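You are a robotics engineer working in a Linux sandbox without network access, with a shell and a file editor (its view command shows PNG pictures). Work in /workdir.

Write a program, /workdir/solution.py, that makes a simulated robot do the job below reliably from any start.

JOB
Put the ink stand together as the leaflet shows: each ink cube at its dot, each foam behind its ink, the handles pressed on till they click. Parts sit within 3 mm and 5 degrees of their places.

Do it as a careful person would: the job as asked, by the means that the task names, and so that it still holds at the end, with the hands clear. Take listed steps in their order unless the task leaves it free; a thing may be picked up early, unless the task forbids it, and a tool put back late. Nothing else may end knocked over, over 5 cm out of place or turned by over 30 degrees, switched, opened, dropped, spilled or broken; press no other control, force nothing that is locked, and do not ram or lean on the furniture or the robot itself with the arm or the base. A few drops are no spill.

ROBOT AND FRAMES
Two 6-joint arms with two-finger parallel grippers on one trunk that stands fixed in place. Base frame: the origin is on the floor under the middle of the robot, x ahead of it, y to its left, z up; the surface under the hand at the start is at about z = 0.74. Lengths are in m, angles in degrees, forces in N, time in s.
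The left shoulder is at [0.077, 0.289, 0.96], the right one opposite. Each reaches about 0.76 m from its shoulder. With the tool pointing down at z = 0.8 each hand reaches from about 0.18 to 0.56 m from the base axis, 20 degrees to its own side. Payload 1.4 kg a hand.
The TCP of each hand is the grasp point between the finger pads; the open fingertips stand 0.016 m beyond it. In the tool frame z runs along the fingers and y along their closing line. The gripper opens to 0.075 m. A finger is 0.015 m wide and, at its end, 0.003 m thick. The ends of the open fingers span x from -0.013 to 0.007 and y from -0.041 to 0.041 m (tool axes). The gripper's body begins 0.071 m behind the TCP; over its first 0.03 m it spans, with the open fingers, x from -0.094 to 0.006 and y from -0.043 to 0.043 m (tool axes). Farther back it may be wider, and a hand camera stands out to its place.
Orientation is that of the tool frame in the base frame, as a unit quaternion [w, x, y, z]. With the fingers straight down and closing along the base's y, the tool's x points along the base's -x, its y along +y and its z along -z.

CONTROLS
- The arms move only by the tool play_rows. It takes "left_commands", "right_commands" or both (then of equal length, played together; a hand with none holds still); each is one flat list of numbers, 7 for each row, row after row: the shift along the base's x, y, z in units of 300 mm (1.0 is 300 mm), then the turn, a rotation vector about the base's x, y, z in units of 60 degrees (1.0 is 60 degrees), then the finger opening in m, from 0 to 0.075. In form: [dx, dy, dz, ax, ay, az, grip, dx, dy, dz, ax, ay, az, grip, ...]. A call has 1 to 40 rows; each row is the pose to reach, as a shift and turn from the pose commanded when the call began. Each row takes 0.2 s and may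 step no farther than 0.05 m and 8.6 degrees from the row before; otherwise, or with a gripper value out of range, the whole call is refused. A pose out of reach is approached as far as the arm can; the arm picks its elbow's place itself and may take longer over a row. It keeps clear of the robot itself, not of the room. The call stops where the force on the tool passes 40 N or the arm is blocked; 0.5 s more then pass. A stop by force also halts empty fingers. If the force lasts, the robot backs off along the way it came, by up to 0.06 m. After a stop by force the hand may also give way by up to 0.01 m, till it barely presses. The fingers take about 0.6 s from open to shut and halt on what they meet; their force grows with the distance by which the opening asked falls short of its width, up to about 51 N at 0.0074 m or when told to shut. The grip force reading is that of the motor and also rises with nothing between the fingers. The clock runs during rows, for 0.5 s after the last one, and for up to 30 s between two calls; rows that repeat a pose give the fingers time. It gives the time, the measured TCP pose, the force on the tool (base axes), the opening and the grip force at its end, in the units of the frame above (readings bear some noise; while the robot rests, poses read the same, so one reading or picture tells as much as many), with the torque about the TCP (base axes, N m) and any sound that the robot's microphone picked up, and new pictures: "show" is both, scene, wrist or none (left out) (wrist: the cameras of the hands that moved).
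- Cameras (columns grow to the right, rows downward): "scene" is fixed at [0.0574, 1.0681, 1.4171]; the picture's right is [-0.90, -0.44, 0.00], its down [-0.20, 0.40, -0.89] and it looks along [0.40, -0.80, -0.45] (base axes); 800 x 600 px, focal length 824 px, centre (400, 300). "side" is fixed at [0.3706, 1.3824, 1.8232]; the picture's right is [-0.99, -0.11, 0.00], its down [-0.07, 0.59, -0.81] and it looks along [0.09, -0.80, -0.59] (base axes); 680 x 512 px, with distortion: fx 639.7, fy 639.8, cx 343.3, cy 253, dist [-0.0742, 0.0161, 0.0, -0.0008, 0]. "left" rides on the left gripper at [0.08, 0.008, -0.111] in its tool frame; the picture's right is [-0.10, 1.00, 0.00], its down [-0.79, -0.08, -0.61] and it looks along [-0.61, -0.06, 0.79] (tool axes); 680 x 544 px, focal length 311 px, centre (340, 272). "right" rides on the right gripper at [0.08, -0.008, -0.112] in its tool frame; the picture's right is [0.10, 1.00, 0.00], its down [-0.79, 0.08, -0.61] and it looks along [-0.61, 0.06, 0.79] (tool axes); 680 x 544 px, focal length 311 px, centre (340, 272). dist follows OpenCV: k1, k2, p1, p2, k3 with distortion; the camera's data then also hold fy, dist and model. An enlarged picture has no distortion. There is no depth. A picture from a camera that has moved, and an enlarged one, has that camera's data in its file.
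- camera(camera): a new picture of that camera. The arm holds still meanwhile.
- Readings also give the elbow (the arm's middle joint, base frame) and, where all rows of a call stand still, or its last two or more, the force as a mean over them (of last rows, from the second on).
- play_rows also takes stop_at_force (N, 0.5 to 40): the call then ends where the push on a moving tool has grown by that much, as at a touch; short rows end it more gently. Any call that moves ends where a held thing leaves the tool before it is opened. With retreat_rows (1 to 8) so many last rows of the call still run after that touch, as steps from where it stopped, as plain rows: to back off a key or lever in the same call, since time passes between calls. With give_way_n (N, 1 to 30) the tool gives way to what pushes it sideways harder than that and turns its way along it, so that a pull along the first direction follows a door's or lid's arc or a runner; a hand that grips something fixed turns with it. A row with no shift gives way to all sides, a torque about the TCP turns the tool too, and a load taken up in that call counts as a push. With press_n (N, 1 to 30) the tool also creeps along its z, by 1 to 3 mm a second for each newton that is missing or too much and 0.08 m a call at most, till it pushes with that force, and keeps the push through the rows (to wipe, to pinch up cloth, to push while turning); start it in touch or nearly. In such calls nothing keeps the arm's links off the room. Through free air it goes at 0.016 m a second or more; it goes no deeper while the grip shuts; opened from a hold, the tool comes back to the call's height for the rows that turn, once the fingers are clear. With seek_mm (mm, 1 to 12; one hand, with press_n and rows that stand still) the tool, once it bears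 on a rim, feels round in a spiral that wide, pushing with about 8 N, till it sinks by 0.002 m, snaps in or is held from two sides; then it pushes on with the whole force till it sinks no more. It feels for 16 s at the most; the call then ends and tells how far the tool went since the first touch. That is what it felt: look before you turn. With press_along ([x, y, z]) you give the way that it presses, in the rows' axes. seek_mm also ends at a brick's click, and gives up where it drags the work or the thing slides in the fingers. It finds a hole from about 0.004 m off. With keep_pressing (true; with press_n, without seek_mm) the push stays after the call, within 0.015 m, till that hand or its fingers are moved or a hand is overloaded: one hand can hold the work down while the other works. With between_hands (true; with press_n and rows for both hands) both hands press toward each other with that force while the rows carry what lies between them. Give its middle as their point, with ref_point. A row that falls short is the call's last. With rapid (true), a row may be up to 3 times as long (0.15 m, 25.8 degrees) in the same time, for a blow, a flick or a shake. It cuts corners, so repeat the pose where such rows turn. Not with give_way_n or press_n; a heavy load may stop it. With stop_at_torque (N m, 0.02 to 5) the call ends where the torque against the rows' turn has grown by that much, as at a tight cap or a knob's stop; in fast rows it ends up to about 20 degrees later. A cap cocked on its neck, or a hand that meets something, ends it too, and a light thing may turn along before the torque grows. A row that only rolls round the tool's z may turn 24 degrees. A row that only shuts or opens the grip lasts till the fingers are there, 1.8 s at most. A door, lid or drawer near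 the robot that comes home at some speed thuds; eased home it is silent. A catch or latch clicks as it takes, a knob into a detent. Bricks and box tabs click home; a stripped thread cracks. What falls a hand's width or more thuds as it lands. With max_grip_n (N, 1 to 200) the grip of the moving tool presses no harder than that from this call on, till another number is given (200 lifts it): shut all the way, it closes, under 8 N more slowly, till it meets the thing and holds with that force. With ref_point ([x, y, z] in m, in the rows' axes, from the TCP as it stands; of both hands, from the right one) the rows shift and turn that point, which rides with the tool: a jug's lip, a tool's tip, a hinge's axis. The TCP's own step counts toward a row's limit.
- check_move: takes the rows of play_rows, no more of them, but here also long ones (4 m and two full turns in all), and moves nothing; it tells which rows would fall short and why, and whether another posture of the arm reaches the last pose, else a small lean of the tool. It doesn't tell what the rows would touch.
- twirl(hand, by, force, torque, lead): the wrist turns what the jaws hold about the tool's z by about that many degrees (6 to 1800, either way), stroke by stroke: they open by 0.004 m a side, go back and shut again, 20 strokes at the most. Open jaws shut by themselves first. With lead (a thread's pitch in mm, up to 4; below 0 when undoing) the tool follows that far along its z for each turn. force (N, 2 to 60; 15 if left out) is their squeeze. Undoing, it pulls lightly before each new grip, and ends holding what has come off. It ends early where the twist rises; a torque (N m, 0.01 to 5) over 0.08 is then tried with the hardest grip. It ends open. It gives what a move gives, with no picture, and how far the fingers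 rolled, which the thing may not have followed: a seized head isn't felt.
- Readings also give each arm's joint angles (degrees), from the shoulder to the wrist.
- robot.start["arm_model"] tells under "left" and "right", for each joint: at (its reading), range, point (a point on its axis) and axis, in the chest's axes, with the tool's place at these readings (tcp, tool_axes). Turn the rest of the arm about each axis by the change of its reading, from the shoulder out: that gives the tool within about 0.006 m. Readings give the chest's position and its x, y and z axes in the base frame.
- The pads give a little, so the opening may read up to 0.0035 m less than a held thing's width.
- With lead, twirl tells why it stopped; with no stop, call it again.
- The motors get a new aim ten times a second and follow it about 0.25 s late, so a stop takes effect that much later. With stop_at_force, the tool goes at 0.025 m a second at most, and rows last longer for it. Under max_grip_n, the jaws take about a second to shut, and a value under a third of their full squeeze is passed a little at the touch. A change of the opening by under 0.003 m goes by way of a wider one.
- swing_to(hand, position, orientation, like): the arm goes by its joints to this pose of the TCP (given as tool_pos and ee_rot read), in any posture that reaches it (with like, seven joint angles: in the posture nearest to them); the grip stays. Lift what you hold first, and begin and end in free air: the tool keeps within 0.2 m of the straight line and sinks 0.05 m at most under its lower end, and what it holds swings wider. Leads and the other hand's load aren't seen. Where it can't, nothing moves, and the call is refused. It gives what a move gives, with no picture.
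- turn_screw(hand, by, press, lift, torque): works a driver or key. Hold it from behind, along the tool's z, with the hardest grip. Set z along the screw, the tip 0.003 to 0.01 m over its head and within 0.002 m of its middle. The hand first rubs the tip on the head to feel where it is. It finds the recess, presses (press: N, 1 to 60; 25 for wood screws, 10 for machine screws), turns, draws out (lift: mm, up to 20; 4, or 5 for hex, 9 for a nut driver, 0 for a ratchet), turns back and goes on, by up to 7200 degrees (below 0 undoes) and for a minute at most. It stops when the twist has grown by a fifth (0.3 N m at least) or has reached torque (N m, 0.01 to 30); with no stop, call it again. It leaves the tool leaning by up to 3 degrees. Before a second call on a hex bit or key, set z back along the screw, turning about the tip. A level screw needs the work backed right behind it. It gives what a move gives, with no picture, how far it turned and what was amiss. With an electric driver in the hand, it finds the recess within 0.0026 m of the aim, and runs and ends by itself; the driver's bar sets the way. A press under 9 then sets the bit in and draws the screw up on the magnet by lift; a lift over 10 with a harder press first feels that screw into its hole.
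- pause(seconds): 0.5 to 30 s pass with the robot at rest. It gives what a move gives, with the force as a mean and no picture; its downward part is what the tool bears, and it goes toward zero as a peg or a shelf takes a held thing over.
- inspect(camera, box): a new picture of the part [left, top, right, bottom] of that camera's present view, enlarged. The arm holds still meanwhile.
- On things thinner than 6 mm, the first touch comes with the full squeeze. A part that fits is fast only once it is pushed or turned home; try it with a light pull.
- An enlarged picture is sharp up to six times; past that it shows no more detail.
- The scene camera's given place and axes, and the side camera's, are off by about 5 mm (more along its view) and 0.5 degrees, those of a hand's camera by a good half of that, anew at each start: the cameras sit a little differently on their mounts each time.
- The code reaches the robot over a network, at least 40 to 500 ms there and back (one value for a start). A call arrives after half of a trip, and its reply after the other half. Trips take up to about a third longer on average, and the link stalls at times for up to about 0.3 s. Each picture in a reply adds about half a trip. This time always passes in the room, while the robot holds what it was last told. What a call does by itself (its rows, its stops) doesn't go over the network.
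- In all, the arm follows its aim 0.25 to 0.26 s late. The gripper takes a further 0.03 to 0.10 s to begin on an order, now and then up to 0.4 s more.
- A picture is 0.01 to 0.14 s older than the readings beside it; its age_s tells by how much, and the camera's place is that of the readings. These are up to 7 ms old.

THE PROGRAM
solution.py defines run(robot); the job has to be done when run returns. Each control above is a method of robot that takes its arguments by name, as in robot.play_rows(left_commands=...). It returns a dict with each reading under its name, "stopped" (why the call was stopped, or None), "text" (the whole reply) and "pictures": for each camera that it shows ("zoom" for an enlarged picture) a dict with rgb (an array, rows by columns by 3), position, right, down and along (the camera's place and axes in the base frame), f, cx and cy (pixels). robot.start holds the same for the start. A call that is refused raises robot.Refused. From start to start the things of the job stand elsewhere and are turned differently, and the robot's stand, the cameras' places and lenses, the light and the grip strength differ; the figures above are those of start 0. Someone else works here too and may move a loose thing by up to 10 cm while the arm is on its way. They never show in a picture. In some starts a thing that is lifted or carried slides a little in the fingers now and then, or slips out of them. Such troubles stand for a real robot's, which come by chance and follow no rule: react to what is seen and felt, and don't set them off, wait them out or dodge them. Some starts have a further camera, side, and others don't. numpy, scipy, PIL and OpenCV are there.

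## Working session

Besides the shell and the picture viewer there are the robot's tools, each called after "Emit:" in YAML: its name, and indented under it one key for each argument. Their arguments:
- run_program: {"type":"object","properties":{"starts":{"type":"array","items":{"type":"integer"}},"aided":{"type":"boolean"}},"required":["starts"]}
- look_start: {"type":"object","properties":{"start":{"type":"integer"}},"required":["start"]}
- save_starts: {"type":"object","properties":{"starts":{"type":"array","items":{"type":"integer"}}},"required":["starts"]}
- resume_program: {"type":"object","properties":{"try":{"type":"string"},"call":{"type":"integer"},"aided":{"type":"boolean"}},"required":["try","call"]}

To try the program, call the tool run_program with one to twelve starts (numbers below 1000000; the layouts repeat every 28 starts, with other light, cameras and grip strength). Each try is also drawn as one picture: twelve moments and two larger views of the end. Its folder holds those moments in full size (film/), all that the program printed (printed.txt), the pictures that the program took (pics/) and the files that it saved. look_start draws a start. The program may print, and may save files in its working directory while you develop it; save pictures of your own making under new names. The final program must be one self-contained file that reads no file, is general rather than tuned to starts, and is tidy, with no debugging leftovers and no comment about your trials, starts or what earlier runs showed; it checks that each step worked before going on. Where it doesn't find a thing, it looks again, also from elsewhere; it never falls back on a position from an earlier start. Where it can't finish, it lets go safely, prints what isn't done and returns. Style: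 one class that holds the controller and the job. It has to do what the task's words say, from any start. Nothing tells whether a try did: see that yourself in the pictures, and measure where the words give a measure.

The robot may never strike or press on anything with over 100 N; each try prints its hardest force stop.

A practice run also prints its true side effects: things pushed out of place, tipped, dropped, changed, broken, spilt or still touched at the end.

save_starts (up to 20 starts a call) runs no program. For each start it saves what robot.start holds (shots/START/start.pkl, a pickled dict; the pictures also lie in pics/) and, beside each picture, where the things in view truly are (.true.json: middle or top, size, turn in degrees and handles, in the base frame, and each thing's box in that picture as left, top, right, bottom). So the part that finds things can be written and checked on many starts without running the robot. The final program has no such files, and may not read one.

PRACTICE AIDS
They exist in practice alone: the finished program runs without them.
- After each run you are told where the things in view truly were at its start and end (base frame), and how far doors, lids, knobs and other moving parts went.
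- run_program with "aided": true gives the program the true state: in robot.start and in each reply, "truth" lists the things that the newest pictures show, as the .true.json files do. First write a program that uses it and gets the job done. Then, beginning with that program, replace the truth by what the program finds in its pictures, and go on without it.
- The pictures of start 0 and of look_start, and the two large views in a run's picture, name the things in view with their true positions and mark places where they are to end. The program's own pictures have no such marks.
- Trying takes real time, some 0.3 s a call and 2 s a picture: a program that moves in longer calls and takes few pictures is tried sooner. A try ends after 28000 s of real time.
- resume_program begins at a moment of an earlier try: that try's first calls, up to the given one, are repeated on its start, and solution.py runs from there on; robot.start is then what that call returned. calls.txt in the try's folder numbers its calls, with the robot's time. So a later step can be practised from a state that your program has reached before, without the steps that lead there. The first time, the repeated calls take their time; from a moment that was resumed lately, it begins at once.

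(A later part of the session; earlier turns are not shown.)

```bash
cd /workdir/dev; sed -n 1,330p job.py
```

```text
from model import *


# ---------------------------------------------------------------- the job

OPEN = 0.075
ROW_UNITS = np.r_[[0.3] * 3, [np.radians(60)] * 3]
PAD = np.array([-1, 0, 10]) * MM
LOOSE = spread((0.6, 0.6, 0.15), (0.15, 0.15, 0.8))
IN_HAND = spread((1.0, 0.4, 1.0), (0.7, 2.0, 0.7))
MODEL_NOISE = spread(0.8, 0.15)

# width: between the fingers; depth: how far down the fingers reach; room: free play at each side
# when they open; squeeze: the grip force; sink: how deep the part goes into its seat;
# turns: the yaws at which the part looks the same.
PARTS = {
    "cube": Record(width=32, height=22, depth=13.5, room=8, squeeze=25, sink=POCKET_DEPTH, turns=range(0, 360, 90)),
    "upright": Record(width=12, height=69, depth=30, room=10, squeeze=40, sink=TENON, turns=(0, 180)),
    "bar": Record(width=54, height=12, depth=18, room=10, squeeze=40, sink=TENON, turns=(0, 180)),
    "foam": Record(width=32, height=15, depth=9.5, room=8, squeeze=6, sink=WELL_DEPTH, turns=range(0, 360, 15)),
    "handle": Record(width=20, height=63, depth=25, room=9, squeeze=40, sink=0, turns=range(0, 360, 15)),
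}
COUNTS = {"cube": 3, "foam": 3, "handle": 3, "upright": 2, "bar": 1}
COLOUR_SPOTS = {"cube": (12, 22), "foam": (11, 15), "handle": (4, 63), "upright": (3, 69), "bar": (24, 12)}


class Trouble(Exception):
    """A step has not worked out."""


def ring(centre, radius):
    angle = np.arange(16) * np.pi / 8
    return (np.array(centre) + radius * np.c_[np.cos(angle), np.sin(angle), 0 * angle]) * MM


class InkStandJob:
    """Drives the two arms and puts the ink stand together."""

    def __init__(self, robot):
        self.robot = robot
        self.state = dict(robot.start)
        self.arms = [self.make_arm(hand) for hand in ("right", "left")]
        self.base = self.board = None
        self.fixtures, self.parts, self.dots = [], [], [None] * 3

    # ------------------------------------------------------------ the arms

    def make_arm(self, hand):
        arm = arm_geometry(self.state["arm_model"][hand], np.array(self.state["chest position"]))
        arm.hand, arm.held, arm.sightings, arm.sag = hand, None, [], np.zeros(6)
        arm.aim, arm.grip = self.reading(arm), min(self.opening(arm), OPEN)
        arm.mount = inv(arm.aim) @ make_view(self.state["pictures"][hand]).told
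        arm.causes, arm.doubt = np.zeros(24), np.eye(24)
        return arm

    def call(self, control, **arguments):
        reply = getattr(self.robot, control)(**arguments)
        self.state.update(reply)
        return reply

    def reading(self, arm):
        pose = frame(self.state[f"{arm.hand}_tool_pos"])
        pose[:3, :3] = Rotation.from_quat(np.roll(self.state[f"{arm.hand}_ee_rot"], -1)).as_matrix()
        return pose

    def opening(self, arm):
        return self.state[f"{arm.hand}_opening"]

    def error_at(self, arm, read):
        """How far the tool truly lies from where it is read, as learnt from the pictures so far."""
        error = error_terms(arm, read) @ arm.causes
        if arm.sightings:
            last = arm.sightings[-1]
            error += (last.error - last.terms @ arm.causes) * np.exp(-(distance(read, last.read) / 0.1) ** 2)
        return error

    def doubt_at(self, arm, read):
        terms = error_terms(arm, read)
        return np.sqrt(np.diag(terms @ arm.doubt @ terms.T) + MODEL_NOISE ** 2)

    def learn(self, arm, read, tool, covariance):
        arm.sightings = [s for s in arm.sightings if distance(s.read, read) > 0.02]
        arm.sightings.append(Record(read=read, error=gap(read, tool), terms=error_terms(arm, read),
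                                    weight=1 / (np.diag(covariance) + MODEL_NOISE ** 2)))
        arm.doubt = np.linalg.inv(np.eye(24) + sum(s.terms.T * s.weight @ s.terms for s in arm.sightings))
        arm.causes = arm.doubt @ sum(s.terms.T @ (s.weight * s.error) for s in arm.sightings)

    def true_for(self, arm, read):
        return moved(read, self.error_at(arm, read))

    def read_for(self, arm, tool, rounds=3):
        read = tool
        for _ in range(rounds):
            read = moved(tool, -self.error_at(arm, read))
        return read

    def tool(self, arm):
        return self.true_for(arm, self.reading(arm))

    def play(self, arm, aims, **options):
        """Send the arm through these commanded poses."""
        for first in range(0, len(aims), 40):
            chunk = aims[first:first + 40]
            rows = [np.r_[gap(arm.aim, aim) / ROW_UNITS, arm.grip] for aim in chunk]
            reply = self.call("play_rows", **{f"{arm.hand}_commands": np.ravel(rows).tolist()}, **options)
            arm.aim = chunk[-1]
            if reply["stopped"] or "out of reach" in reply["text"]:
                arm.aim = self.reading(arm)
                raise Trouble(f"the {arm.hand} arm was stopped: {reply['stopped'] or 'out of reach'}")
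        return reply

    def set_grip(self, arm, opening, **options):
        arm.grip = float(np.clip(opening, 0, OPEN))
        return self.play(arm, [arm.aim], **options)

    def move(self, arm, tool, pace=0.02):
        """Go straight to a pose that is near."""
        aim = moved(self.read_for(arm, tool), arm.sag)
        return self.play(arm, straight(arm.aim, aim, pace) + [aim])

    def come_down(self, arm, tool, point, tolerance, tries):
        """Lower the hand to a pose, again and again till the soft joints bring a point down true."""
        for attempt in range(tries):
            aim = moved(self.read_for(arm, tool), arm.sag)
            above = shifted(aim, 9 * MM * Z)
            self.play(arm, straight(arm.aim, above, 0.015) + straight(above, aim, 0.005) + [aim])
            arm.sag += (gap(self.reading(arm), arm.aim) - arm.sag) * (0.8 if attempt == 0 else 0.5)
            miss = apply(tool, point) - apply(self.tool(arm), point)
            self.note("miss", np.r_[miss.ravel()[:3], gap(self.tool(arm), tool)[3:]])
            if np.abs(miss * (1, 1, 0.3)).max() < tolerance * (1 + 0.15 * attempt):
                return

    def hand_solids(self, arm, tool, opening, grasp=None, part=None):
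        pieces = [*gripper(tool, opening), Record(shape=HAND_CAMERA, pose=tool)]
        return placed_solids(pieces + ([at_pose(part, tool @ grasp)] if part else []))

    def obstacles(self, *left_out):
        held = [arm.held for arm in self.arms]
        return placed_solids([item for item in self.fixtures + self.parts
                              if all(item is not other for other in (*left_out, *held))])

    def travel(self, arm, goal):
        """Go to a pose by the lowest way that clears everything."""
        obstacles, part = self.obstacles(), arm.held
        opening = max(arm.grip, self.opening(arm))

        def room(read):
            solids = self.hand_solids(arm, self.true_for(arm, read), opening, part and part.grasp, part)
            return clearance(solids, obstacles)

        start, end = arm.aim, moved(self.read_for(arm, goal), arm.sag)
        if posture(arm, end).margin < 0:
            raise Trouble(f"the {arm.hand} arm can't reach its goal")
        wanted = min(14 * MM, room(start) - 2 * MM, room(end) - 2 * MM)
        for height in min(start[2, 3], end[2, 3]) + np.arange(0, 0.24, 0.02):
            up, over = (within_reach(arm, shifted(pose, (height - pose[2, 3]) * Z)) if height > pose[2, 3] else pose
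                        for pose in (start, end))
            across = swung(arm, up, over)
            if all(room(pose) > wanted for pose in across):
                break
        self.play(arm, straight(start, up) + across + straight(over, end, 0.02) + [end])
        arm.sag = (arm.sag + gap(self.reading(arm), arm.aim)) / 2

    def park(self, arm):
        self.travel(arm, self.true_for(arm, pointing((0.27, 1.1 * arm.foot[1], 0.95))))

    def make_way_for(self, arm):
        for other in self.arms:
            if other is not arm and np.hypot(*(other.aim[:2, 3] - (0.27, 1.1 * other.foot[1]))) > 0.03:
                self.park(other)

    # ------------------------------------------------------------ seeing

    def pictures(self, arm, spots=()):
        """The hand camera's picture, and an enlarged one of each spot (a point and a radius)."""
        views = [make_view(self.call("camera", camera=arm.hand)["pictures"][arm.hand])]
        camera, size = self.tool(arm) @ arm.mount, np.array(views[0].rgb.shape[1::-1])
        for point, radius in spots:
            half = size * np.clip(radius * views[0].f / np.linalg.norm(point - camera[:3, 3]) / size[1], 0.1, 0.3)
            centre = np.clip(project(views[0], camera, point), half, size - half)
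            box = [int(round(value)) for value in (*(centre - half), *(centre + half))]
            views.append(make_view(self.call("inspect", camera=arm.hand, box=box)["pictures"]["zoom"]))
        return views

    def calibrate(self, arm):
        """Find how the camera sits on the hand, from where the open fingers show."""
        views = self.pictures(arm, [(self.tool(arm)[:3, 3], 42 * MM)])
        fingers = [Record(**{**vars(finger), "rides": False}) for finger in gripper(np.eye(4), self.opening(arm))[:2]]
        starts = [np.r_[shift, 0, 0, 0] * MM for shift in [(0, 0, 0), *(3 * np.eye(3)), *(-3 * np.eye(3))]]
        best = max((fit(views, arm.mount, fingers, [], [may_move(None, arm.mount, spread(5, 0.1), start)], (8, 5, 3, 2))
                    for start in starts), key=lambda result: result.support.min())
        if best.support.min() > 0.55:
            arm.mount = best.camera
        return best.support.min() > 0.55

    def find_camera(self, arm, view, things, hand):
        """Where the hand truly is, as a step from where it is thought to be; None if unclear."""
        tool, doubt = self.tool(arm), self.doubt_at(arm, self.reading(arm))
        camera, axes = tool @ arm.mount, frame(tool[:3, 3])

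        def refined(guess, reaches):
            loose = may_move(None, axes, doubt, gap(tool, guess @ inv(arm.mount)))
            result = fit([view], camera, things, hand, [loose], reaches)
            return np.sum(result.support * result.seen) / max(result.seen.sum(), 40), loose.step

        found = [refined(camera, (6, 4, 3, 2))]
        if found[0][0] < 0.7:
            swing = np.clip(3 * np.degrees(doubt[3:].max()), 2.4, 9.6)
            shifts = (-24, -12, 0, 12, 24) if doubt[:3].max() > 8 * MM else (-5, 0, 5)
            guesses = rough_cameras(view, camera, visible_lines(camera, things, hand), swing, shifts, 4)
            found += [refined(guess, (8, 5, 3, 2)) for guess in guesses]
        support, step = max(found, key=lambda entry: entry[0])
        return step if support > 0.5 else None

    def look(self, arm, spots=()):
        """Take a picture, and bring the places of the hand and of all in view up to date."""
        views = self.pictures(arm, spots)
        read, tool, part = self.reading(arm), self.tool(arm), arm.held
        resting = [item for item in self.fixtures + self.parts if all(item is not a.held for a in self.arms)]

        def hand_at(pose):
            if part:
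                part.pose = pose @ part.grasp
            return gripper(pose, self.opening(arm))

        step = self.find_camera(arm, views[0], resting, hand_at(tool) + [part] * bool(part))
        if step is None:
            raise Trouble(f"the {arm.hand} camera doesn't show the stand")
        sight = Record(views=views, camera=moved(tool, step) @ arm.mount, hand=hand_at(moved(tool, step)))
        things = resting + [part] * bool(part)
        self.follow_parts(sight, things, arm)
        hand = hand_at(tool)
        loose = [may_move(None, frame(tool[:3, 3]), self.doubt_at(arm, read), step)]
        for index, item in enumerate(things):
            if item is part:
                loose.append(may_move(index, shifted(tool, tool[:3, :3] @ PAD), item.doubt))
            elif item.doubt is not None:
                loose.append(may_move(index, frame(item.pose[:3, 3]), item.doubt))
        result = fit(views, tool @ arm.mount, things, hand, loose, (3, 2, 2))
        tool = result.camera @ inv(arm.mount)
        self.learn(arm, read, tool, result.covariance[:6, :6])
        for item, pose, seen, support in zip(things, result.poses, result.seen, result.support):
            item.shown = seen > 8 and support > 0.5
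            item.seen, item.support = seen, support
            if item.shown and item.doubt is not None:
                item.pose, item.lost = pose, False
        sight.camera, sight.hand = result.camera, gripper(tool, self.opening(arm))
        if part:
            part.pose = part.pose if part.shown else tool @ part.grasp
            part.grasp = inv(tool) @ part.pose
        return sight

    def blockers(self, sight, *left_out):
        return sight.hand + [item for item in self.fixtures + self.parts
                             if not item.lost and all(item is not other for other in left_out)]

    def follow_parts(self, sight, things, arm):
        """Search the picture for the parts that aren't where they were thought to be."""
        check = fit(sight.views[:1], sight.camera, things, sight.hand, [may_move(None, sight.camera, spread(0.01, 0.01))], (2,))
        for item, seen, support in zip(things, check.seen, check.support):
            if item.kind not in PARTS or seen < 12 or support > 0.6:
                continue
            others, tool = self.blockers(sight, item), sight.camera @ inv(arm.mount)
            if item is arm.held:
                pivot = shifted(tool, tool[:3, :3] @ PAD)
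                seeds = [pivot @ frame(pitch=pitch) @ inv(pivot) @ item.pose for pitch in range(-24, 25, 4)]
                shifts, deviation = grid(tool[:3, 0], tool[:3, 2], 12 * MM, 1.0 * MM), spread(1.5, 3)
            else:
                seeds = [item.pose @ frame(yaw=yaw) for yaw in (-8, 0, 8)]
                shifts, deviation = grid(X, Y, 12 * MM, 1.0 * MM), spread((3, 3, 0.5), (0.5, 0.5, 5))
            guesses = likely_poses(sight.views[0], sight.camera, item, others, seeds, shifts, 3, 3)
            fits = [fit_body(sight.views, sight.camera, at_pose(item, pose), others, deviation)
                    for pose in [item.pose, *guesses]]
            best = max(fits, key=lambda result: result.support * (result.seen > 8))
            if best.support > max(0.55, support + 0.1):
                item.pose = best.pose
                if item is arm.held:
                    item.grasp = inv(tool) @ item.pose
            elif support < 0.35 and seen > 20 and not item.lost and item is not arm.held:
                item.lost = True
                self.find_again(sight, item)

    def find_again(self, sight, part):
        """Search a picture for a part that was lost."""
        found = self.spot(sight, part.kind, 3, anywhere=True)
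        if is_inky(part.colour):
            found = [item for item in found if abs(hue_of(item.colour) - hue_of(part.colour)) < 22]
        if found:
            part.pose, part.lost = found[0].pose, False

    def height_under(self, point):
        for item, half in ((self.base, (70, 120)), (self.board, (155, 360))):
            if np.all(np.abs(apply(inv(item.pose), point) / MM - (73 * (item is self.board), 0, 0))[:2] < half):
                return BASE_TOP if item is self.base else BOARD_TOP
        return TABLE

    def colour_of(self, sight, item):
        radius, height = COLOUR_SPOTS[item.kind]
        points = apply(item.pose, ring((0, 0, height + 2), radius) - 2 * MM * Z)
        return colour_at(sight.views[0], sight.camera, points, self.blockers(sight, item))

    def confirmed(self, sight, kind, guesses, count, least=0.55):
        """Those guessed poses at which a part of this kind shows that isn't known yet."""
        model, others, found = body(kind, np.eye(4)), self.blockers(sight), []
        for pose in guesses:
            result = fit_body(sight.views, sight.camera, at_pose(model, pose), others, spread((5, 5, 0.3), (0.2, 0.2, 8)))
            item = at_pose(model, result.pose)
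            item.colour, item.support, item.seen = self.colour_of(sight, item), result.support, result.seen
            if result.support > least and result.seen > 12 and is_inky(item.colour) == (kind in ("cube", "foam")):
                found.append(item)
        kept = []
        for item in sorted(found, key=lambda entry: -entry.support):
            known = [other for other in self.parts if not other.lost] + kept
            if clearance(placed_solids([item]), placed_solids(known)) > -3 * MM:
                kept.append(item)
        return kept[:count]

    def spot(self, sight, kind, count, anywhere=False):
        """Parts of a kind that stand in the picture and aren't known yet, the surest first."""
        if kind in HOMES and not anywhere:
            homes = [self.board.pose @ frame(np.array(home) * MM) for home in HOMES[kind]]
            return self.confirmed(sight, kind, homes, count, 0.4)
        yaws = {"cube": range(0, 90, 15), "upright": range(0, 180, 10), "bar": range(0, 180, 5)}.get(kind, [0])
        view, model = sight.views[0], body(kind, np.eye(4))
        cells = apply(self.board.pose, grid(X, Y, 0.4, 0.05) + (0.073, 0, 0))
        pixels = project(view, sight.camera, cells)
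        near = np.linalg.norm(cells - sight.camera[:3, 3], axis=1) < 0.45
        cells = cells[near & np.all((pixels > -20) & (pixels < np.array(view.rgb.shape[1::-1]) + 20), 1)]
        seeds = [frame((x, y, self.height_under((x, y, 0))), yaw_of(self.board.pose) + yaw)
                 for x, y, _ in cells if 0.25 < x < 0.72 for yaw in yaws]
```

```bash
cd /workdir/dev; sed -n 330,610p job.py; cat probe.py x1.py replay.py sh.sh mont.py
```

```text
                 for x, y, _ in cells if 0.25 < x < 0.72 for yaw in yaws]
        guesses = likely_poses(view, sight.camera, model, sight.hand, seeds, grid(X, Y, 26 * MM, 2 * MM), 3, 4 * count + 6)
        for pose in guesses:
            pose[2, 3] = self.height_under(pose[:3, 3])
        return self.confirmed(sight, kind, guesses, count)

    def add(self, item, doubt):
        item.doubt, item.lost, item.shown, item.placed = doubt, False, False, False
        (self.parts if item.kind in PARTS else self.fixtures).append(item)
        return item

    def find_stand(self, view, camera):
        kit = Record(shape=joined(SHAPES["base"], SHAPES["board"]), blind=0, rides=False)
        seeds = [frame((x, y, BASE_TOP), yaw) for x in (0.42, 0.58) for y in (-0.24, -0.08, 0.08, 0.24)
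                 for yaw in range(-36, 37, 4)]
        fits = [fit_body([view], camera, at_pose(kit, pose), [], spread((20, 20, 5), (0.7, 0.7, 4)), (8, 5, 3, 2))
                for pose in likely_poses(view, camera, kit, [], seeds, grid(X, Y, 0.08, 0.006), 5, 4, 160)]
        best = max(fits, key=lambda result: result.support, default=None)
        return frame((*best.pose[:2, 3], BASE_TOP), yaw_of(best.pose)) if best and best.support > 0.6 else None

    def view_pose(self, arm, point, reach=0.32, yaw=0.0):
        """A tool pose whose camera sees a point from so far off, clear of the fingers."""
        sight_line = np.array([-np.sin(np.radians(16)), 0, np.cos(np.radians(16))])
        back = frame(-reach * sight_line - arm.mount[:3, 3])
        options = [pointing(point, yaw, lean) @ back for lean in range(14, 50, 3)]
        return max(options, key=lambda tool: min(posture(arm, self.read_for(arm, tool)).margin, 8))

    def survey(self):
        view = make_view(self.state["pictures"]["scene"])
        pose = self.find_stand(view, view.told)
        if pose is None:
            raise Trouble("the base wasn't found")
        self.board = self.add(body("board", pose, -2 * MM), None)
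        self.base = self.add(body("base", pose.copy()), spread((0.5, 0.5, 0.01), (0.01, 0.01, 0.2)))
        self.add(body("stops", pose.copy(), 0), None)
        for arm in self.arms:
            self.make_way_for(arm)
            side = np.sign(arm.foot[1])
            self.travel(arm, self.view_pose(arm, apply(pose, (0.01, side * 0.15, 0))))
            self.calibrate(arm)
            sight = self.look(arm)
            for kind, count in COUNTS.items():
                missing = count - sum(part.kind == kind for part in self.parts)
                for item in self.spot(sight, kind, missing) if missing else []:
                    self.add(item, LOOSE)
            for index, y in enumerate(ROW):
                points = apply(self.base.pose, ring((DOT_X, y, 0), 3))
                colour = colour_at(sight.views[0], sight.camera, points, sight.hand)
                if is_inky(colour):
                    self.dots[index] = hue_of(colour)

    # ------------------------------------------------------------ planning a grasp

    def effort(self, arm, tool):
        """What it costs the arm to work at a pose; infinite where it can't."""
        if posture(arm, tool).margin < -12 or tool[0, 0] > 0.3:
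            return np.inf
        read = self.read_for(arm, tool, 1)
        margin = min(posture(arm, shifted(read, lift * Z)).margin for lift in (0, 0.025))
        return np.inf if margin < 2 else max(0, 12 - margin) ** 2 / 50 + 0.3 * tool[1, 0] ** 2

    def holds(self, part):
        """Tool poses that take hold of a part as it lies, each with its cost."""
        spec, yaw = PARTS[part.kind], yaw_of(part.pose)
        bar = part.kind == "bar"
        for turn, lean, roll, offset in itertools.product(
                spec.turns, range(-30 * bar, 51, 5), range(-12, 13, 3) if bar else [0], range(-60, 61, 20) if bar else [0]):
            tool = frame(yaw=yaw + turn + 90 * bar, roll=roll) @ pointing((0, 0, 0), 0, lean)
            tips = apply(tool, np.array([(x, y * spec.width / 2, 16) for x in (-4, 6.5) for y in (-1, 1)]) * MM)
            position = apply(part.pose, np.array([0, offset, spec.height - spec.depth]) * MM) - apply(tool, PAD)
            position[2] = part.pose[2, 3] + (spec.height - spec.depth) * MM - tips[:, 2].min()
            yield shifted(tool, position), (lean / (15 if bar else 25)) ** 2 + (roll / 8) ** 2 + (offset / 60) ** 2

    def crowding(self, arm, tool, opening, obstacles):
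        room = clearance(self.hand_solids(arm, tool, opening), obstacles, 6 * MM)
        return np.inf if room < 0.5 * MM else (6 * MM - room) / (3 * MM)

    def plan(self, part, target, on=None):
        """The easiest way for one hand to take a part from where it is to a target pose."""
        spec = PARTS[part.kind]
        around, beside = self.obstacles(part), self.obstacles(part, on, *self.fixtures)
        options = [(cost + self.effort(arm, tool), arm, tool) for arm in self.arms for tool, cost in self.holds(part)]
        best = Record(cost=np.inf)
        for cost, arm, tool in sorted(options, key=lambda option: option[0]):
            if cost >= best.cost:
                break
            extra, opening = min((self.crowding(arm, tool, (spec.width + 2 * room) * MM, around) + (spec.room - room) / 4,
                                  (spec.width + 2 * room) * MM) for room in (spec.room, 4))
            for turn in spec.turns if cost + extra < best.cost else []:
                end = target @ frame(yaw=turn) @ inv(part.pose) @ tool
                total = cost + extra + self.effort(arm, end)
                if total < best.cost:
                    total += self.crowding(arm, end, (spec.width + 12) * MM, beside)
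                if total < best.cost:
                    best = Record(cost=total, arm=arm, grasp=inv(tool) @ part.pose, turn=frame(yaw=turn), opening=opening)
        return best

    def stage(self, part):
        """A free place on the table that both hands reach."""
        obstacles = self.obstacles(part, self.board)
        places = [frame((x, y, TABLE), yaw_of(self.board.pose)) for x in (0.35, 0.31) for y in (0, 0.07, -0.07, 0.14, -0.14)]
        place = max(places, key=lambda pose: clearance(placed_solids([at_pose(part, pose)]), obstacles, 0.035))
        return Record(on=self.board, offset=inv(self.board.pose) @ place, sink=0)

    # ------------------------------------------------------------ handling

    def spots_on(self, part):
        return [(apply(part.pose, PARTS[part.kind].height / 2 * MM * Z), 45 * MM)]

    def reachable(self, arm, tool):
        return self.true_for(arm, within_reach(arm, self.read_for(arm, tool), 3.0))

    def rise(self, arm, height):
        self.move(arm, self.reachable(arm, shifted(self.tool(arm), height * MM * Z)), 0.012)

    def check_hold(self, arm):
        part = arm.held
        if not 0.4 * PARTS[part.kind].width * MM < self.opening(arm) < (PARTS[part.kind].width + 5) * MM:
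            raise Trouble(f"the {part.kind} isn't in the hand")

    def take(self, part, plan):
        arm, spec, planned = plan.arm, PARTS[part.kind], part.pose
        self.make_way_for(arm)
        arm.grip = min(plan.opening, OPEN)

        def hold(height=0.0):
            return shifted(part.pose @ inv(plan.grasp), height * MM * Z)

        def look_at_it(*spots):
            self.look(arm, *spots)
            if not part.shown or np.linalg.norm(gap(planned, part.pose)[:3]) > 8 * MM:
                raise Trouble(f"the {part.kind} isn't where it was")

        self.travel(arm, self.reachable(arm, hold(spec.depth + 18)))
        look_at_it(self.spots_on(part))
        self.move(arm, self.reachable(arm, hold(spec.depth + 6)))
        self.move(arm, hold(9))
        look_at_it()
        self.come_down(arm, hold(), PAD, 1.2 * MM, 3)
        self.set_grip(arm, 0, max_grip_n=spec.squeeze)
        self.play(arm, [arm.aim] * 2)
        part.grasp = inv(self.tool(arm)) @ part.pose
        part.grasp[1, 3] = plan.grasp[1, 3]
        arm.held, part.doubt = part, spread((1.0, 0.7, 1.0), (4 if part.kind == "bar" else 1.5, 2.0, 2.0))
        self.check_hold(arm)
        self.rise(arm, 28)
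        arm.sag = gap(self.reading(arm), arm.aim) * (0.7 if part.kind == "bar" else 0.3)
        self.look_at_load(arm, self.spots_on(part))

    def look_at_load(self, arm, spots):
        self.check_hold(arm)
        self.look(arm, spots)
        if not arm.held.shown:
            raise Trouble(f"the {arm.held.kind} doesn't show in the hand")
        arm.held.doubt = IN_HAND

    def put(self, part, plan, seat):
        arm = plan.arm

        def target(height):
            return shifted(seat.on.pose @ seat.offset @ plan.turn, height * MM * Z)

        feet = np.array([y * MM * Y for y in (SIDES if part.kind == "bar" else [0])])
        spots = [(point + 10 * MM * Z, 48 * MM) for point in apply(target(seat.sink), feet)]
        self.travel(arm, self.reachable(arm, target(seat.sink + 16) @ inv(part.grasp)))
        self.look_at_load(arm, spots)
        self.move(arm, target(seat.sink + 7) @ inv(part.grasp), 0.01)
        for attempt in range(8):
            self.look_at_load(arm, spots)
            self.come_down(arm, target(seat.sink + 2.5) @ inv(part.grasp), apply(part.grasp, feet), 0.6 * MM,
                           1 if seat.on is self.board else 6)
            if self.insert(arm, part, target, seat):
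                break
        self.release(arm)
        part.pose = target(0) if seat.sink else part.pose
        self.look(arm, spots)
        self.note("placed", gap(target(0), part.pose))

    def note(self, *words):
        pass

    def insert(self, arm, part, target, seat):
        if seat.on.kind == "foam":
            for step in range(14):
                aim = shifted(arm.aim, -4 * MM * Z)
                reply = self.play(arm, straight(arm.aim, aim, 0.005) + [aim])
                self.note("left", gap(target(0), self.tool(arm) @ part.grasp))
                if "click" in reply["text"]:
                    break
            return True
        aim = shifted(arm.aim, -(seat.sink + 5) * MM * Z)
        self.play(arm, straight(arm.aim, aim, 0.005) + [aim])
        left = gap(target(0), self.tool(arm) @ part.grasp)
        self.note("left", left)
        return left[2] < max(0.6 * seat.sink, 2) * MM

    def release(self, arm):
        part = arm.held
        part.pose, part.doubt = self.tool(arm) @ part.grasp, spread(1.5, 2)
        arm.held, arm.sag = None, np.zeros(6)
        self.play(arm, straight(arm.aim, self.reading(arm), 0.01))
        self.set_grip(arm, (PARTS[part.kind].width + 14) * MM, max_grip_n=200)
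        self.rise(arm, PARTS[part.kind].depth + 14)

    def seated(self, part, seat):
        """Whether a part was last seen in its seat."""
        off = inv(seat.on.pose @ seat.offset) @ part.pose
        period = 360 / len(PARTS[part.kind].turns)
        askew = abs((yaw_of(off) + period / 2) % period - period / 2) * (period >= 90)
        return (not part.lost and np.hypot(*off[:2, 3]) < 2.4 * MM and abs(off[2, 3]) < 2 * MM
                and tilt_of(off) < 4 and askew < 4)

    def search_for(self, part):
        """Look for a lost part where it was last seen, then from elsewhere."""
        middle = self.board.pose[:3, 3]
        places = [part.pose[:3, 3], *(middle + (x, y, 0) for x in (0.02, -0.1, 0.13) for y in (-0.2, 0, 0.2))]
        for place in places:
            arm = min(self.arms, key=lambda a: np.linalg.norm(a.foot - place))
            self.make_way_for(arm)
            arm.grip = OPEN
            self.travel(arm, self.view_pose(arm, np.r_[place[:2], BASE_TOP], 0.25))
            sight = self.look(arm)
            if part.lost:
                self.find_again(sight, part)
            if not part.lost:
                return
        raise Trouble(f"the {part.kind} wasn't found")

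    def install(self, part, on, position):
        seat = Record(on=on, offset=frame(np.array(position) * MM), sink=PARTS[part.kind].sink)
        for _ in range(7):
            try:
                if part.lost:
                    self.search_for(part)
                plan, goal = self.plan(part, on.pose @ seat.offset, on), seat
                if plan.cost > 3.0:
                    stage = self.stage(part)
                    between = self.board.pose @ stage.offset
                    first, second = self.plan(part, between), self.plan(at_pose(part, between), on.pose @ seat.offset, on)
                    if first.cost + second.cost + 2.5 < plan.cost:
                        plan, goal = first, stage
                self.note("plan", plan)
                if plan.cost == np.inf:
                    raise Trouble(f"no hand can take the {part.kind} where it lies")
                self.take(part, plan)
                self.put(part, plan, goal)
                if part.shown and self.seated(part, seat):
                    part.doubt = LOOSE
                    return
            except Trouble as trouble:
                self.note("TROUBLE", str(trouble))
                if any(arm.held for arm in self.arms):
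                    raise
        raise Trouble(f"the {part.kind} didn't go into its place")

    def by_colour(self, kind):
        """The parts of a kind in the order of the dots that they belong to."""
        parts = sorted((part for part in self.parts if part.kind == kind), key=lambda part: hue_of(part.colour))
        return [parts[rank] for rank in np.argsort(np.argsort(self.dots))]

    def run(self):
        self.survey()
        for y, cube in zip(ROW, self.by_colour("cube")):
            self.install(cube, self.base, (POCKET_X, y, -POCKET_DEPTH))
        uprights = sorted((part for part in self.parts if part.kind == "upright"), key=lambda part: part.pose[1, 3])
        for y, upright in zip(SIDES, uprights):
            self.install(upright, self.base, (SLOT_X, y, -TENON))
        bar = next(part for part in self.parts if part.kind == "bar")
        self.install(bar, self.base, (SLOT_X, 0, SHOULDER - TENON))
        foams = self.by_colour("foam")
        for y, foam in zip(ROW[::-1], foams[::-1]):
            self.install(foam, bar, (0, y * np.sign(bar.pose[0, 0]), BAR_HEIGHT - WELL_DEPTH))
        handles = sorted((part for part in self.parts if part.kind == "handle"), key=lambda part: -part.pose[1, 3])
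        for foam, handle in zip(foams[::-1], handles):
            self.install(handle, foam, (0, 0, FOAM_HEIGHT))
import pickle, time, os
_log=open('log.txt','w')
def log(*a):
    print(*a,file=_log,flush=True)
def f6(v):
    v=np.asarray(v);return '['+' '.join(f'{x*1000:.1f}' for x in v[:3])+' | '+' '.join(f'{x:.1f}' for x in np.degrees(v[3:]))+']'
def fp(p):
    e=Rotation.from_matrix(p[:3,:3]).as_euler('ZYX',degrees=True)
    return '('+' '.join(f'{x*1000:.1f}' for x in p[:3,3])+' | '+' '.join(f'{x:.1f}' for x in e)+')'
def overlay(view,camera,bodies,others):
    im=view.rgb[...,::-1].copy();im=(255*(im/255.)**.7).astype(np.uint8)
    rows,px,n,l=image_lines(view,camera,visible_lines(camera,bodies,others))
    for p in px: cv2.circle(im,tuple(np.round(p*16).astype(int)),10,(0,255,255),-1,cv2.LINE_AA,4)
    return im
class Probe(InkStandJob):
    n=0;calls=0;moves=[];truth={}
    def call(s,control,**kw):
        r=super().call(control,**kw);s.calls+=1
        if r.get('truth'): s.truth=r['truth']
        for line in r['text'].split('\n'):
            if line and not line.startswith(('time_s','left_','right_','left joints','right joints','chest','pic','Pic','truth')) and control not in('camera','inspect'): log('   TEXT',s.calls,line[:300])
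        return r
    def play(s,arm,aims,**kw):
        try: return super().play(arm,aims,**kw)
        finally:
            rd=s.reading(arm);qa=posture(arm,arm.aim).joints;q=np.delete(s.state[arm.hand+'_joint angles'],2)
            s.moves.append((arm.hand,[posture(arm,a).joints for a in aims],q,posture(arm,rd).joints,arm.held is not None,posture(arm,rd).jacobian.T@np.r_[s.state[arm.hand+'_wrist_force'],s.state[arm.hand+'_wrist_torque']]))
            log(f"  play#{s.calls} t={s.state['time_s']:.1f} {arm.hand[0]} n={len(aims)} read",' '.join(f'{x*1000:.1f}' for x in rd[:3,3]),'lag',f6(gap(arm.aim,rd)),'dq',' '.join(f'{x:.2f}' for x in posture(arm,rd).joints-qa),'op',round(s.opening(arm)*1000,1),'F',s.state[arm.hand+'_wrist_force'],kw or '')
    def calibrate(s,arm):
        m=arm.mount;r=super().calibrate(arm);log('calib',arm.hand,r,f6(gap(m,arm.mount)));return r
    def pictures(s,arm,spots=()):
        v=super().pictures(arm,spots)
        st={k:x for k,x in vars(s).items() if k not in('robot','state')};st['state']={k:x for k,x in s.state.items() if k!='pictures'}
        pickle.dump((st,arm,spots,[(cv2.imencode('.png',x.rgb)[1],x.told,x.f,x.centre) for x in v]),open(f'S{s.n:03d}.pkl','wb'))
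        return v
    def look(s,arm,spots=()):
        before=s.tool(arm);t=time.process_time();old={id(i):(i.grasp if i is arm.held else i.pose).copy() for i in s.fixtures+s.parts};s.n+=1
        try: sight=super().look(arm,spots)
        except Trouble as e: log('LOOK FAILED',s.n,e);raise
        log(f'look{s.n} #{s.calls} {arm.hand[0]} cpu={time.process_time()-t:.1f} surprise',f6(gap(before,s.tool(arm))),' '.join(f'{i.kind[:3]}{i.support:.2f}/{i.seen:.0f}'+('!LOST' if i.lost else '') for i in s.fixtures+s.parts if getattr(i,'seen',0)>8))
        for i in s.fixtures+s.parts:
            g=gap(old[id(i)],i.grasp if i is arm.held else i.pose)
            if i is arm.held or np.abs(g[:3]).max()>1e-3: log('    ','held' if i is arm.held else 'moved',i.kind,f6(g),fp(i.pose))
        for k,v in enumerate(sight.views):
            cv2.imwrite(f'L{s.n:03d}_{k}.jpg',overlay(v,sight.camera,s.fixtures+s.parts,sight.hand))
        return sight
    def spot(s,sight,kind,count,*a):
        t=time.process_time();r=super().spot(sight,kind,count,*a)
        log(f'spot {kind} cpu={time.process_time()-t:.1f}',*[f'\n      {fp(i.pose)} {i.support:.2f}/{i.seen:.0f} {None if i.colour is None else (i.colour.round(),round(hue_of(i.colour)))}' for i in r]);return r
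    def note(s,w,v):
        if w=='plan':
            if v.cost==np.inf: log('PLAN none');return
            g=v.grasp;log('PLAN',v.arm.hand,f'cost {v.cost:.2f} lean {np.degrees(np.arcsin(g[0,2]*-1)):.0f} roll {np.degrees(np.arcsin(g[1,2])):.0f} turn {yaw_of(v.turn):.0f}',fp(g))
        else: log(' *',w,f6(v) if isinstance(v,np.ndarray) else v)
    def dump(s):
        pickle.dump(s.moves,open('moves.pkl','wb'))
def run(robot):
    j=Probe(robot)
    try: j.run()
    except Trouble as e: print('TROUBLE',e);log('TROUBLE',e)
    finally: j.dump()
import pickle,sys,os
os.chdir('/workdir/pics')
exec(open('/workdir/dev/job.py').read().replace('from model import *','sys.path.insert(0,"/workdir/dev")\nfrom model import *'))
exec(open('/workdir/dev/probe.py').read().replace("open('log.txt','w')","sys.stdout"))
def load(run,n):
    st,arm,spots,vs=pickle.load(open(f'/workdir/runs/{run}/S{n:03d}.pkl','rb'))
    j=Probe.__new__(Probe);vars(j).update(st);j.n=n-1
    for i in j.fixtures+j.parts: i.shape=SHAPES[i.kind]
    views=[make_view(dict(rgb=cv2.imdecode(b,1),right=T[:3,0],down=T[:3,1],along=T[:3,2],position=T[:3,3],f=f,cx=c[0]+.5,cy=c[1]+.5)) for b,T,f,c in vs]
    j.pictures=lambda a,s=():views
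    return j,arm,spots
#!/bin/bash
# short view of a log: sh.sh run [from-plan] [to-plan]
awk -v a=${2:-0} -v b=${3:-99} '/PLAN/{n++} n>=a&&n<=b' /workdir/runs/$1/log.txt | grep -E "^ \*|PLAN|held|TEXT|TROUBLE|FAILED|spot" | sed -E 's/^(look[0-9]+).* ([a-z]+[0-9.\/]+!LOST).*/\1 \2/' | cut -c1-140
import sys,cv2,numpy as np
out,cols,scale=sys.argv[1],int(sys.argv[2]),float(sys.argv[3])
ims=[cv2.imread(f) for f in sys.argv[4:]]
h,w=int(ims[0].shape[0]*scale),int(ims[0].shape[1]*scale)
rows=(len(ims)+cols-1)//cols
W=np.zeros((rows*h,cols*w,3),np.uint8)
for i,(m,f) in enumerate(zip(ims,sys.argv[4:])):
    m=cv2.resize(m,(w,h),interpolation=cv2.INTER_AREA)
    cv2.putText(m,f.split('/')[-1][:-4],(4,14),0,0.5,(0,255,255),1)
    W[i//cols*h:(i//cols+1)*h,i%cols*w:(i%cols+1)*w]=m
cv2.imwrite(out,W)
```

```bash
cd /workdir/dev; ./sh.sh 014_start0 | tail -90; ls ../runs/014_start0 | tail -20
```

```text
     held cube [-1.6 -0.8 -12.6 | 0.1 -25.3 -0.6] (452.7 94.5 777.8 | 0.0 -26.4 0.2)
 * miss [0.1 -0.8 -1.0 | -0.1 0.0 -0.1]
 * miss [-0.2 0.2 0.4 | -0.1 0.0 0.0]
 * left [0.2 0.4 2.7 | 0.1 -0.2 -0.0]
 * placed [1.5 -0.1 -0.3 | 0.0 -0.1 0.1]
PLAN left cost 2.09 lean 35 roll 0 turn 0 (26.9 -0.2 49.4 | 180.0 -35.4 179.7)
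 * miss [-2.4 0.4 -1.0 | -0.0 0.4 0.2]
 * miss [0.9 -0.2 -0.9 | -0.1 0.0 0.1]
     held upright [-0.9 0.8 -0.3 | -0.8 -0.5 0.3] (484.6 233.2 773.5 | 0.2 1.0 1.2)
     held upright [-2.2 -1.0 -4.3 | 1.3 -0.9 0.1] (527.6 -68.9 790.2 | -1.0 -0.8 -0.6)
     held upright [-0.2 0.1 -0.3 | -0.1 0.0 0.0] (526.7 -68.7 778.9 | -0.4 -0.1 0.1)
 * miss [0.1 0.9 -2.4 | 0.0 0.2 0.2]
 * miss [0.0 0.9 -2.1 | 0.2 0.1 -0.1]
 * miss [-0.3 -0.1 0.8 | -0.1 -0.1 0.0]
 * left [0.5 0.0 6.1 | 0.1 0.1 0.1]
 * placed [-1.9 0.3 1.2 | -0.2 -0.0 -0.3]
PLAN left cost 0.16 lean 10 roll -0 turn 0 (7.0 0.1 55.5 | -180.0 -9.9 -179.8)
 * miss [-1.1 -1.5 -4.3 | 0.1 0.4 -0.3]
 * miss [-0.9 -0.2 -1.4 | 0.1 0.3 0.1]
     held upright [0.2 -0.2 -0.6 | 0.2 0.1 -0.1] (486.6 311.9 772.2 | -0.4 1.3 -0.2)
     held upright [0.1 0.1 -0.0 | -0.0 0.0 -0.2] (529.5 134.5 790.6 | -0.2 0.1 -0.3)
     held upright [0.0 0.0 -0.5 | 0.1 -0.3 0.0] (525.0 135.4 773.8 | -0.2 0.2 -0.1)
 * miss [-0.1 -1.4 -1.1 | 0.1 0.1 -0.1]
 * miss [-0.9 0.2 -1.1 | 0.1 0.4 -0.0]
 * miss [1.5 -0.3 2.0 | -0.1 -0.1 -0.0]
 * miss [0.6 0.0 -0.3 | -0.1 -0.1 -0.0]
 * left [-0.0 0.2 0.4 | 0.3 0.1 -0.1]
 * placed [-0.4 -0.4 1.8 | -0.1 -0.2 -0.3]
PLAN left cost 4.05 lean 10 roll 9 turn 0 (-19.8 -0.8 18.7 | 88.4 -8.8 -169.8)
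 * miss [-1.0 0.2 -2.9 | -0.1 -0.0 -0.1]
     held bar [-0.4 -0.3 -0.7 | 0.3 0.1 -0.1] (598.3 264.4 774.5 | -0.1 1.6 0.1)
     held bar [-0.5 0.0 0.5 | 0.6 -0.4 0.0] (527.5 34.0 846.9 | -0.6 0.6 -0.3)
     held bar [-0.1 -0.0 0.1 | 0.2 -0.1 -0.0] (528.4 33.5 835.0 | -0.2 0.1 0.2)
 * miss [-0.6 -1.0 -0.5 | -0.1 -0.1 -0.0]
 * miss [-1.0 0.8 -2.6 | 0.1 0.0 -0.0]
 * miss [2.4 0.2 3.5 | -0.2 -0.2 -0.0]
 * miss [-1.6 0.4 -5.3 | 0.2 0.3 -0.1]
 * miss [-1.7 1.2 -2.6 | 0.2 0.5 0.0]
 * miss [-0.4 -0.5 -0.0 | 0.1 0.0 -0.0]
 * left [1.0 -0.4 0.0 | -0.2 -0.2 0.1]
 * placed [-0.0 -0.4 0.1 | 0.0 0.4 0.1]
PLAN right cost 2.94 lean 40 roll -0 turn 45 (8.6 0.0 21.4 | -180.0 -40.0 -180.0)
 * miss [-0.9 0.3 -2.3 | -0.2 0.0 0.2]
     held foam [-1.2 -0.1 1.6 | -0.1 -0.2 0.1] (531.8 -279.8 769.0 | -0.3 0.6 -0.0)
     held foam [-1.2 1.1 2.0 | -0.5 -0.3 0.3] (529.9 89.4 848.6 | 44.6 -0.3 0.3)
     held foam [-0.1 0.0 0.1 | 0.1 -0.1 0.0] (527.9 92.3 836.4 | 44.7 -0.1 -0.1)
 * miss [-2.2 -1.4 -4.2 | -0.2 0.3 -0.0]
 * miss [1.0 0.0 3.5 | 0.0 -0.1 -0.1]
 * miss [0.6 0.6 1.2 | 0.1 -0.1 0.1]
 * left [2.2 1.4 1.6 | 0.7 -0.8 -0.0]
 * placed [-1.1 -0.5 -0.2 | -0.1 -0.0 -0.2]
PLAN right cost 2.35 lean 35 roll -0 turn -15 (7.5 0.0 22.0 | -144.7 -30.1 160.7)
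 * miss [0.0 -1.0 -0.6 | -0.3 0.0 0.0]
     held foam [-2.4 0.5 2.9 | 0.4 -0.7 0.1] (534.2 -144.3 768.5 | -8.8 0.0 -0.3)
     held foam [-0.1 0.1 0.2 | -0.0 0.0 0.0] (527.9 30.0 848.1 | -14.1 0.4 0.1)
     held foam [-0.0 -0.1 0.0 | 0.1 -0.0 0.0] (528.1 30.7 838.9 | -15.1 -0.4 0.2)
 * miss [-2.0 -0.6 -4.0 | -0.3 0.4 -0.1]
 * miss [-0.0 0.3 1.0 | -0.1 -0.0 -0.1]
 * left [2.5 1.3 2.4 | 0.6 -0.6 0.0]
 * placed [-0.5 1.0 0.2 | -0.1 0.5 7.9]
PLAN right cost 1.38 lean 25 roll -0 turn 45 (5.0 0.0 22.8 | -180.0 -25.1 -180.0)
 * miss [-0.0 0.8 -1.2 | 0.1 0.4 -0.1]
     held foam [-3.9 0.4 3.8 | 0.1 -1.4 0.3] (536.4 -211.7 767.7 | -0.5 -0.3 -0.1)
     held foam [-0.6 0.5 0.8 | -0.1 -0.1 0.0] (530.0 -28.3 850.1 | 44.3 -0.7 -0.3)
     held foam [0.1 -0.4 -0.1 | 0.1 -0.1 0.1] (526.9 -28.9 835.0 | 44.7 -0.2 0.3)
 * miss [0.2 1.1 -0.2 | 0.0 -0.0 0.1]
 * miss [-0.6 0.1 -0.7 | -0.1 0.2 0.1]
 * left [1.8 0.6 2.1 | 0.2 -0.6 -0.1]
 * placed [-0.1 0.1 0.1 | -0.0 -0.0 -0.0]
PLAN right cost 3.01 lean 25 roll -0 turn 60 (5.0 0.0 22.8 | 163.5 -24.0 -173.0)
 * TROUBLE the foam isn't where it was
PLAN right cost 2.77 lean 26 roll 3 turn 15 (5.1 -0.3 22.7 | 163.3 -26.0 -175.8)
 * TROUBLE the foam isn't where it was
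PLAN right cost 2.66 lean 26 roll 6 turn 15 (5.1 -0.5 22.7 | 163.2 -26.7 -178.0)
 * miss [-1.1 -2.0 -7.8 | -0.1 0.7 0.1]
 * miss [0.1 -0.6 -0.6 | -0.3 0.2 0.0]
     held foam [-5.8 0.9 6.4 | -5.4 -4.0 2.1] (530.1 -26.5 846.5 | 53.4 -0.2 -0.5)
     held foam [0.1 0.1 -0.2 | -0.0 -0.1 0.1] (529.0 -28.9 843.3 | 15.1 -2.1 0.9)
     held foam [-0.1 0.1 0.3 | 0.0 0.1 0.0] (527.0 -29.1 837.1 | 15.1 -0.1 0.1)
 * miss [-1.5 0.5 -3.3 | -0.3 0.3 0.1]
 * miss [0.7 0.6 2.0 | -0.1 -0.1 0.0]
 * miss [0.4 -0.1 -0.1 | -0.2 0.1 -0.1]
 * left [1.6 0.7 2.3 | 0.4 -0.4 -0.1]
 * placed [0.7 -0.0 0.2 | 0.1 0.5 0.1]
PLAN right cost 3.26 lean 45 roll 0 turn -30 (32.6 -0.1 43.6 | 180.0 -45.0 179.9)
 * miss [-0.8 -0.8 -2.5 | -0.1 0.1 0.0]
     held handle [0.0 -0.0 -0.8 | 0.2 0.1 -0.1] (594.3 -144.9 766.5 | -0.2 1.0 -0.5)
     held handle [0.0 0.0 -0.0 | -0.0 -0.0 0.0] (527.3 88.8 857.3 | 22.7 -0.0 0.2)
 * TROUBLE the handle doesn't show in the hand
TROUBLE the handle doesn't show in the hand
S062.pkl
S063.pkl
S064.pkl
S065.pkl
S066.pkl
S067.pkl
S068.pkl
S069.pkl
S070.pkl
S071.pkl
S072.pkl
S073.pkl
calls.txt
film
film.png
log.txt
moves.pkl
pics
printed.txt
solution.py
```

View /workdir/start0/pics/000_scene.png

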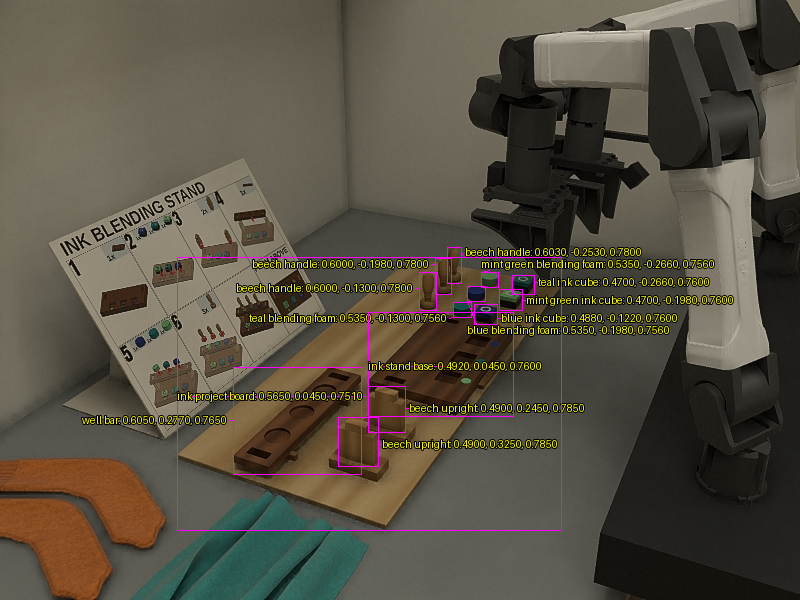

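```bash
cd /workdir/runs/014_start0; ls L07* L00*; grep -n "look7[0-9]" -A3 log.txt | cut -c1-260 | tail -30; python3 ../../dev/mont.py /workdir/pics/m.jpg 2 1.0 L072_0.jpg L072_1.jpg L073_0.jpg L073_1.jpg
```

```text
L001_0.jpg
L002_0.jpg
L003_0.jpg
L003_1.jpg
L004_0.jpg
L005_0.jpg
L005_1.jpg
L006_0.jpg
L006_1.jpg
L007_0.jpg
L007_1.jpg
L008_0.jpg
L008_1.jpg
L009_0.jpg
L009_1.jpg
L070_0.jpg
L070_1.jpg
L071_0.jpg
L072_0.jpg
L072_1.jpg
L073_0.jpg
L073_1.jpg
430:look70 #321 r cpu=0.4 surprise [-0.1 0.6 0.0 | 0.0 0.1 0.0] boa0.93/40 bas0.77/13 han0.83/62 han0.90/161 bar0.83/42 upr1.00/23
431-     moved bar [3.2 2.0 -0.6 | 0.3 -0.1 -0.4] (530.0 33.8 815.3 | -0.4 -0.1 0.3)
432-  play#322 t=449.6 r n=3 read 594.6 -131.0 828.8 lag [0.8 0.7 2.6 | 0.3 -0.4 0.2] dq -0.03 -0.35 0.24 -0.40 -0.22 -0.05 op 38.1 F [-0.3, -0.2, 0.5] 
433-  play#323 t=450.9 r n=3 read 594.0 -130.9 808.1 lag [0.3 0.6 3.9 | 0.3 -0.4 0.2] dq -0.01 -0.61 0.41 -0.31 -0.21 -0.04 op 38.1 F [0.2, -0.8, 0.1] 
434:look71 #324 r cpu=0.4 surprise [0.0 0.2 0.1 | -0.0 -0.1 -0.0] boa0.91/32 bas0.65/37 han0.93/63 han0.90/57 bar0.79/39 upr1.00/13
435-  play#325 t=453.3 r n=5 read 595.2 -130.5 799.1 lag [1.4 1.1 4.0 | 0.2 -0.4 -0.0] dq 0.04 -0.33 -0.18 0.10 -0.01 0.07 op 38.1 F [-1.3, 0.5, 0.8] 
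436- * miss [-0.8 -0.8 -2.5 | -0.1 0.1 0.0]
437-  play#326 t=454.8 r n=1 read 594.6 -130.7 798.0 lag [0.8 0.9 2.9 | 0.1 -0.4 0.1] dq 0.08 -0.31 0.06 -0.14 0.08 -0.04 op 19.2 F [-0.2, -0.6, 0.8] {'max_grip_n': 40}
--
440:look72 #330 r cpu=0.2 surprise [-0.1 -0.1 -0.3 | 0.0 0.1 0.1] boa0.94/47 bas0.66/38 han0.90/61 han0.96/104 bar0.86/42 upr0.76/25
441-     held handle [0.0 -0.0 -0.8 | 0.2 0.1 -0.1] (594.3 -144.9 766.5 | -0.2 1.0 -0.5)
442-  play#331 t=462.8 r n=18 read 523.6 96.8 908.3 lag [0.5 -1.0 0.3 | 0.0 -0.0 -0.0] dq -0.11 -0.15 0.23 -0.12 -0.05 -0.06 op 19.2 F [-2.1, -2.1, -1.0] 
443:look73 #333 r cpu=0.5 surprise [0.9 -1.2 0.3 | 0.0 0.0 -0.1] boa1.00/75 sto0.90/154 foa0.96/67 foa0.93/16 foa0.94/49 han0.23/104 bar0.75/184 upr0.75/41
444-     held handle [0.0 0.0 -0.0 | -0.0 -0.0 0.0] (527.3 88.8 857.3 | 22.7 -0.0 0.2)
445-     moved bar [-3.6 -2.1 0.1 | -0.0 0.1 0.6] (526.8 31.6 815.6 | 0.1 0.0 0.0)
446- * TROUBLE the handle doesn't show in the hand
```

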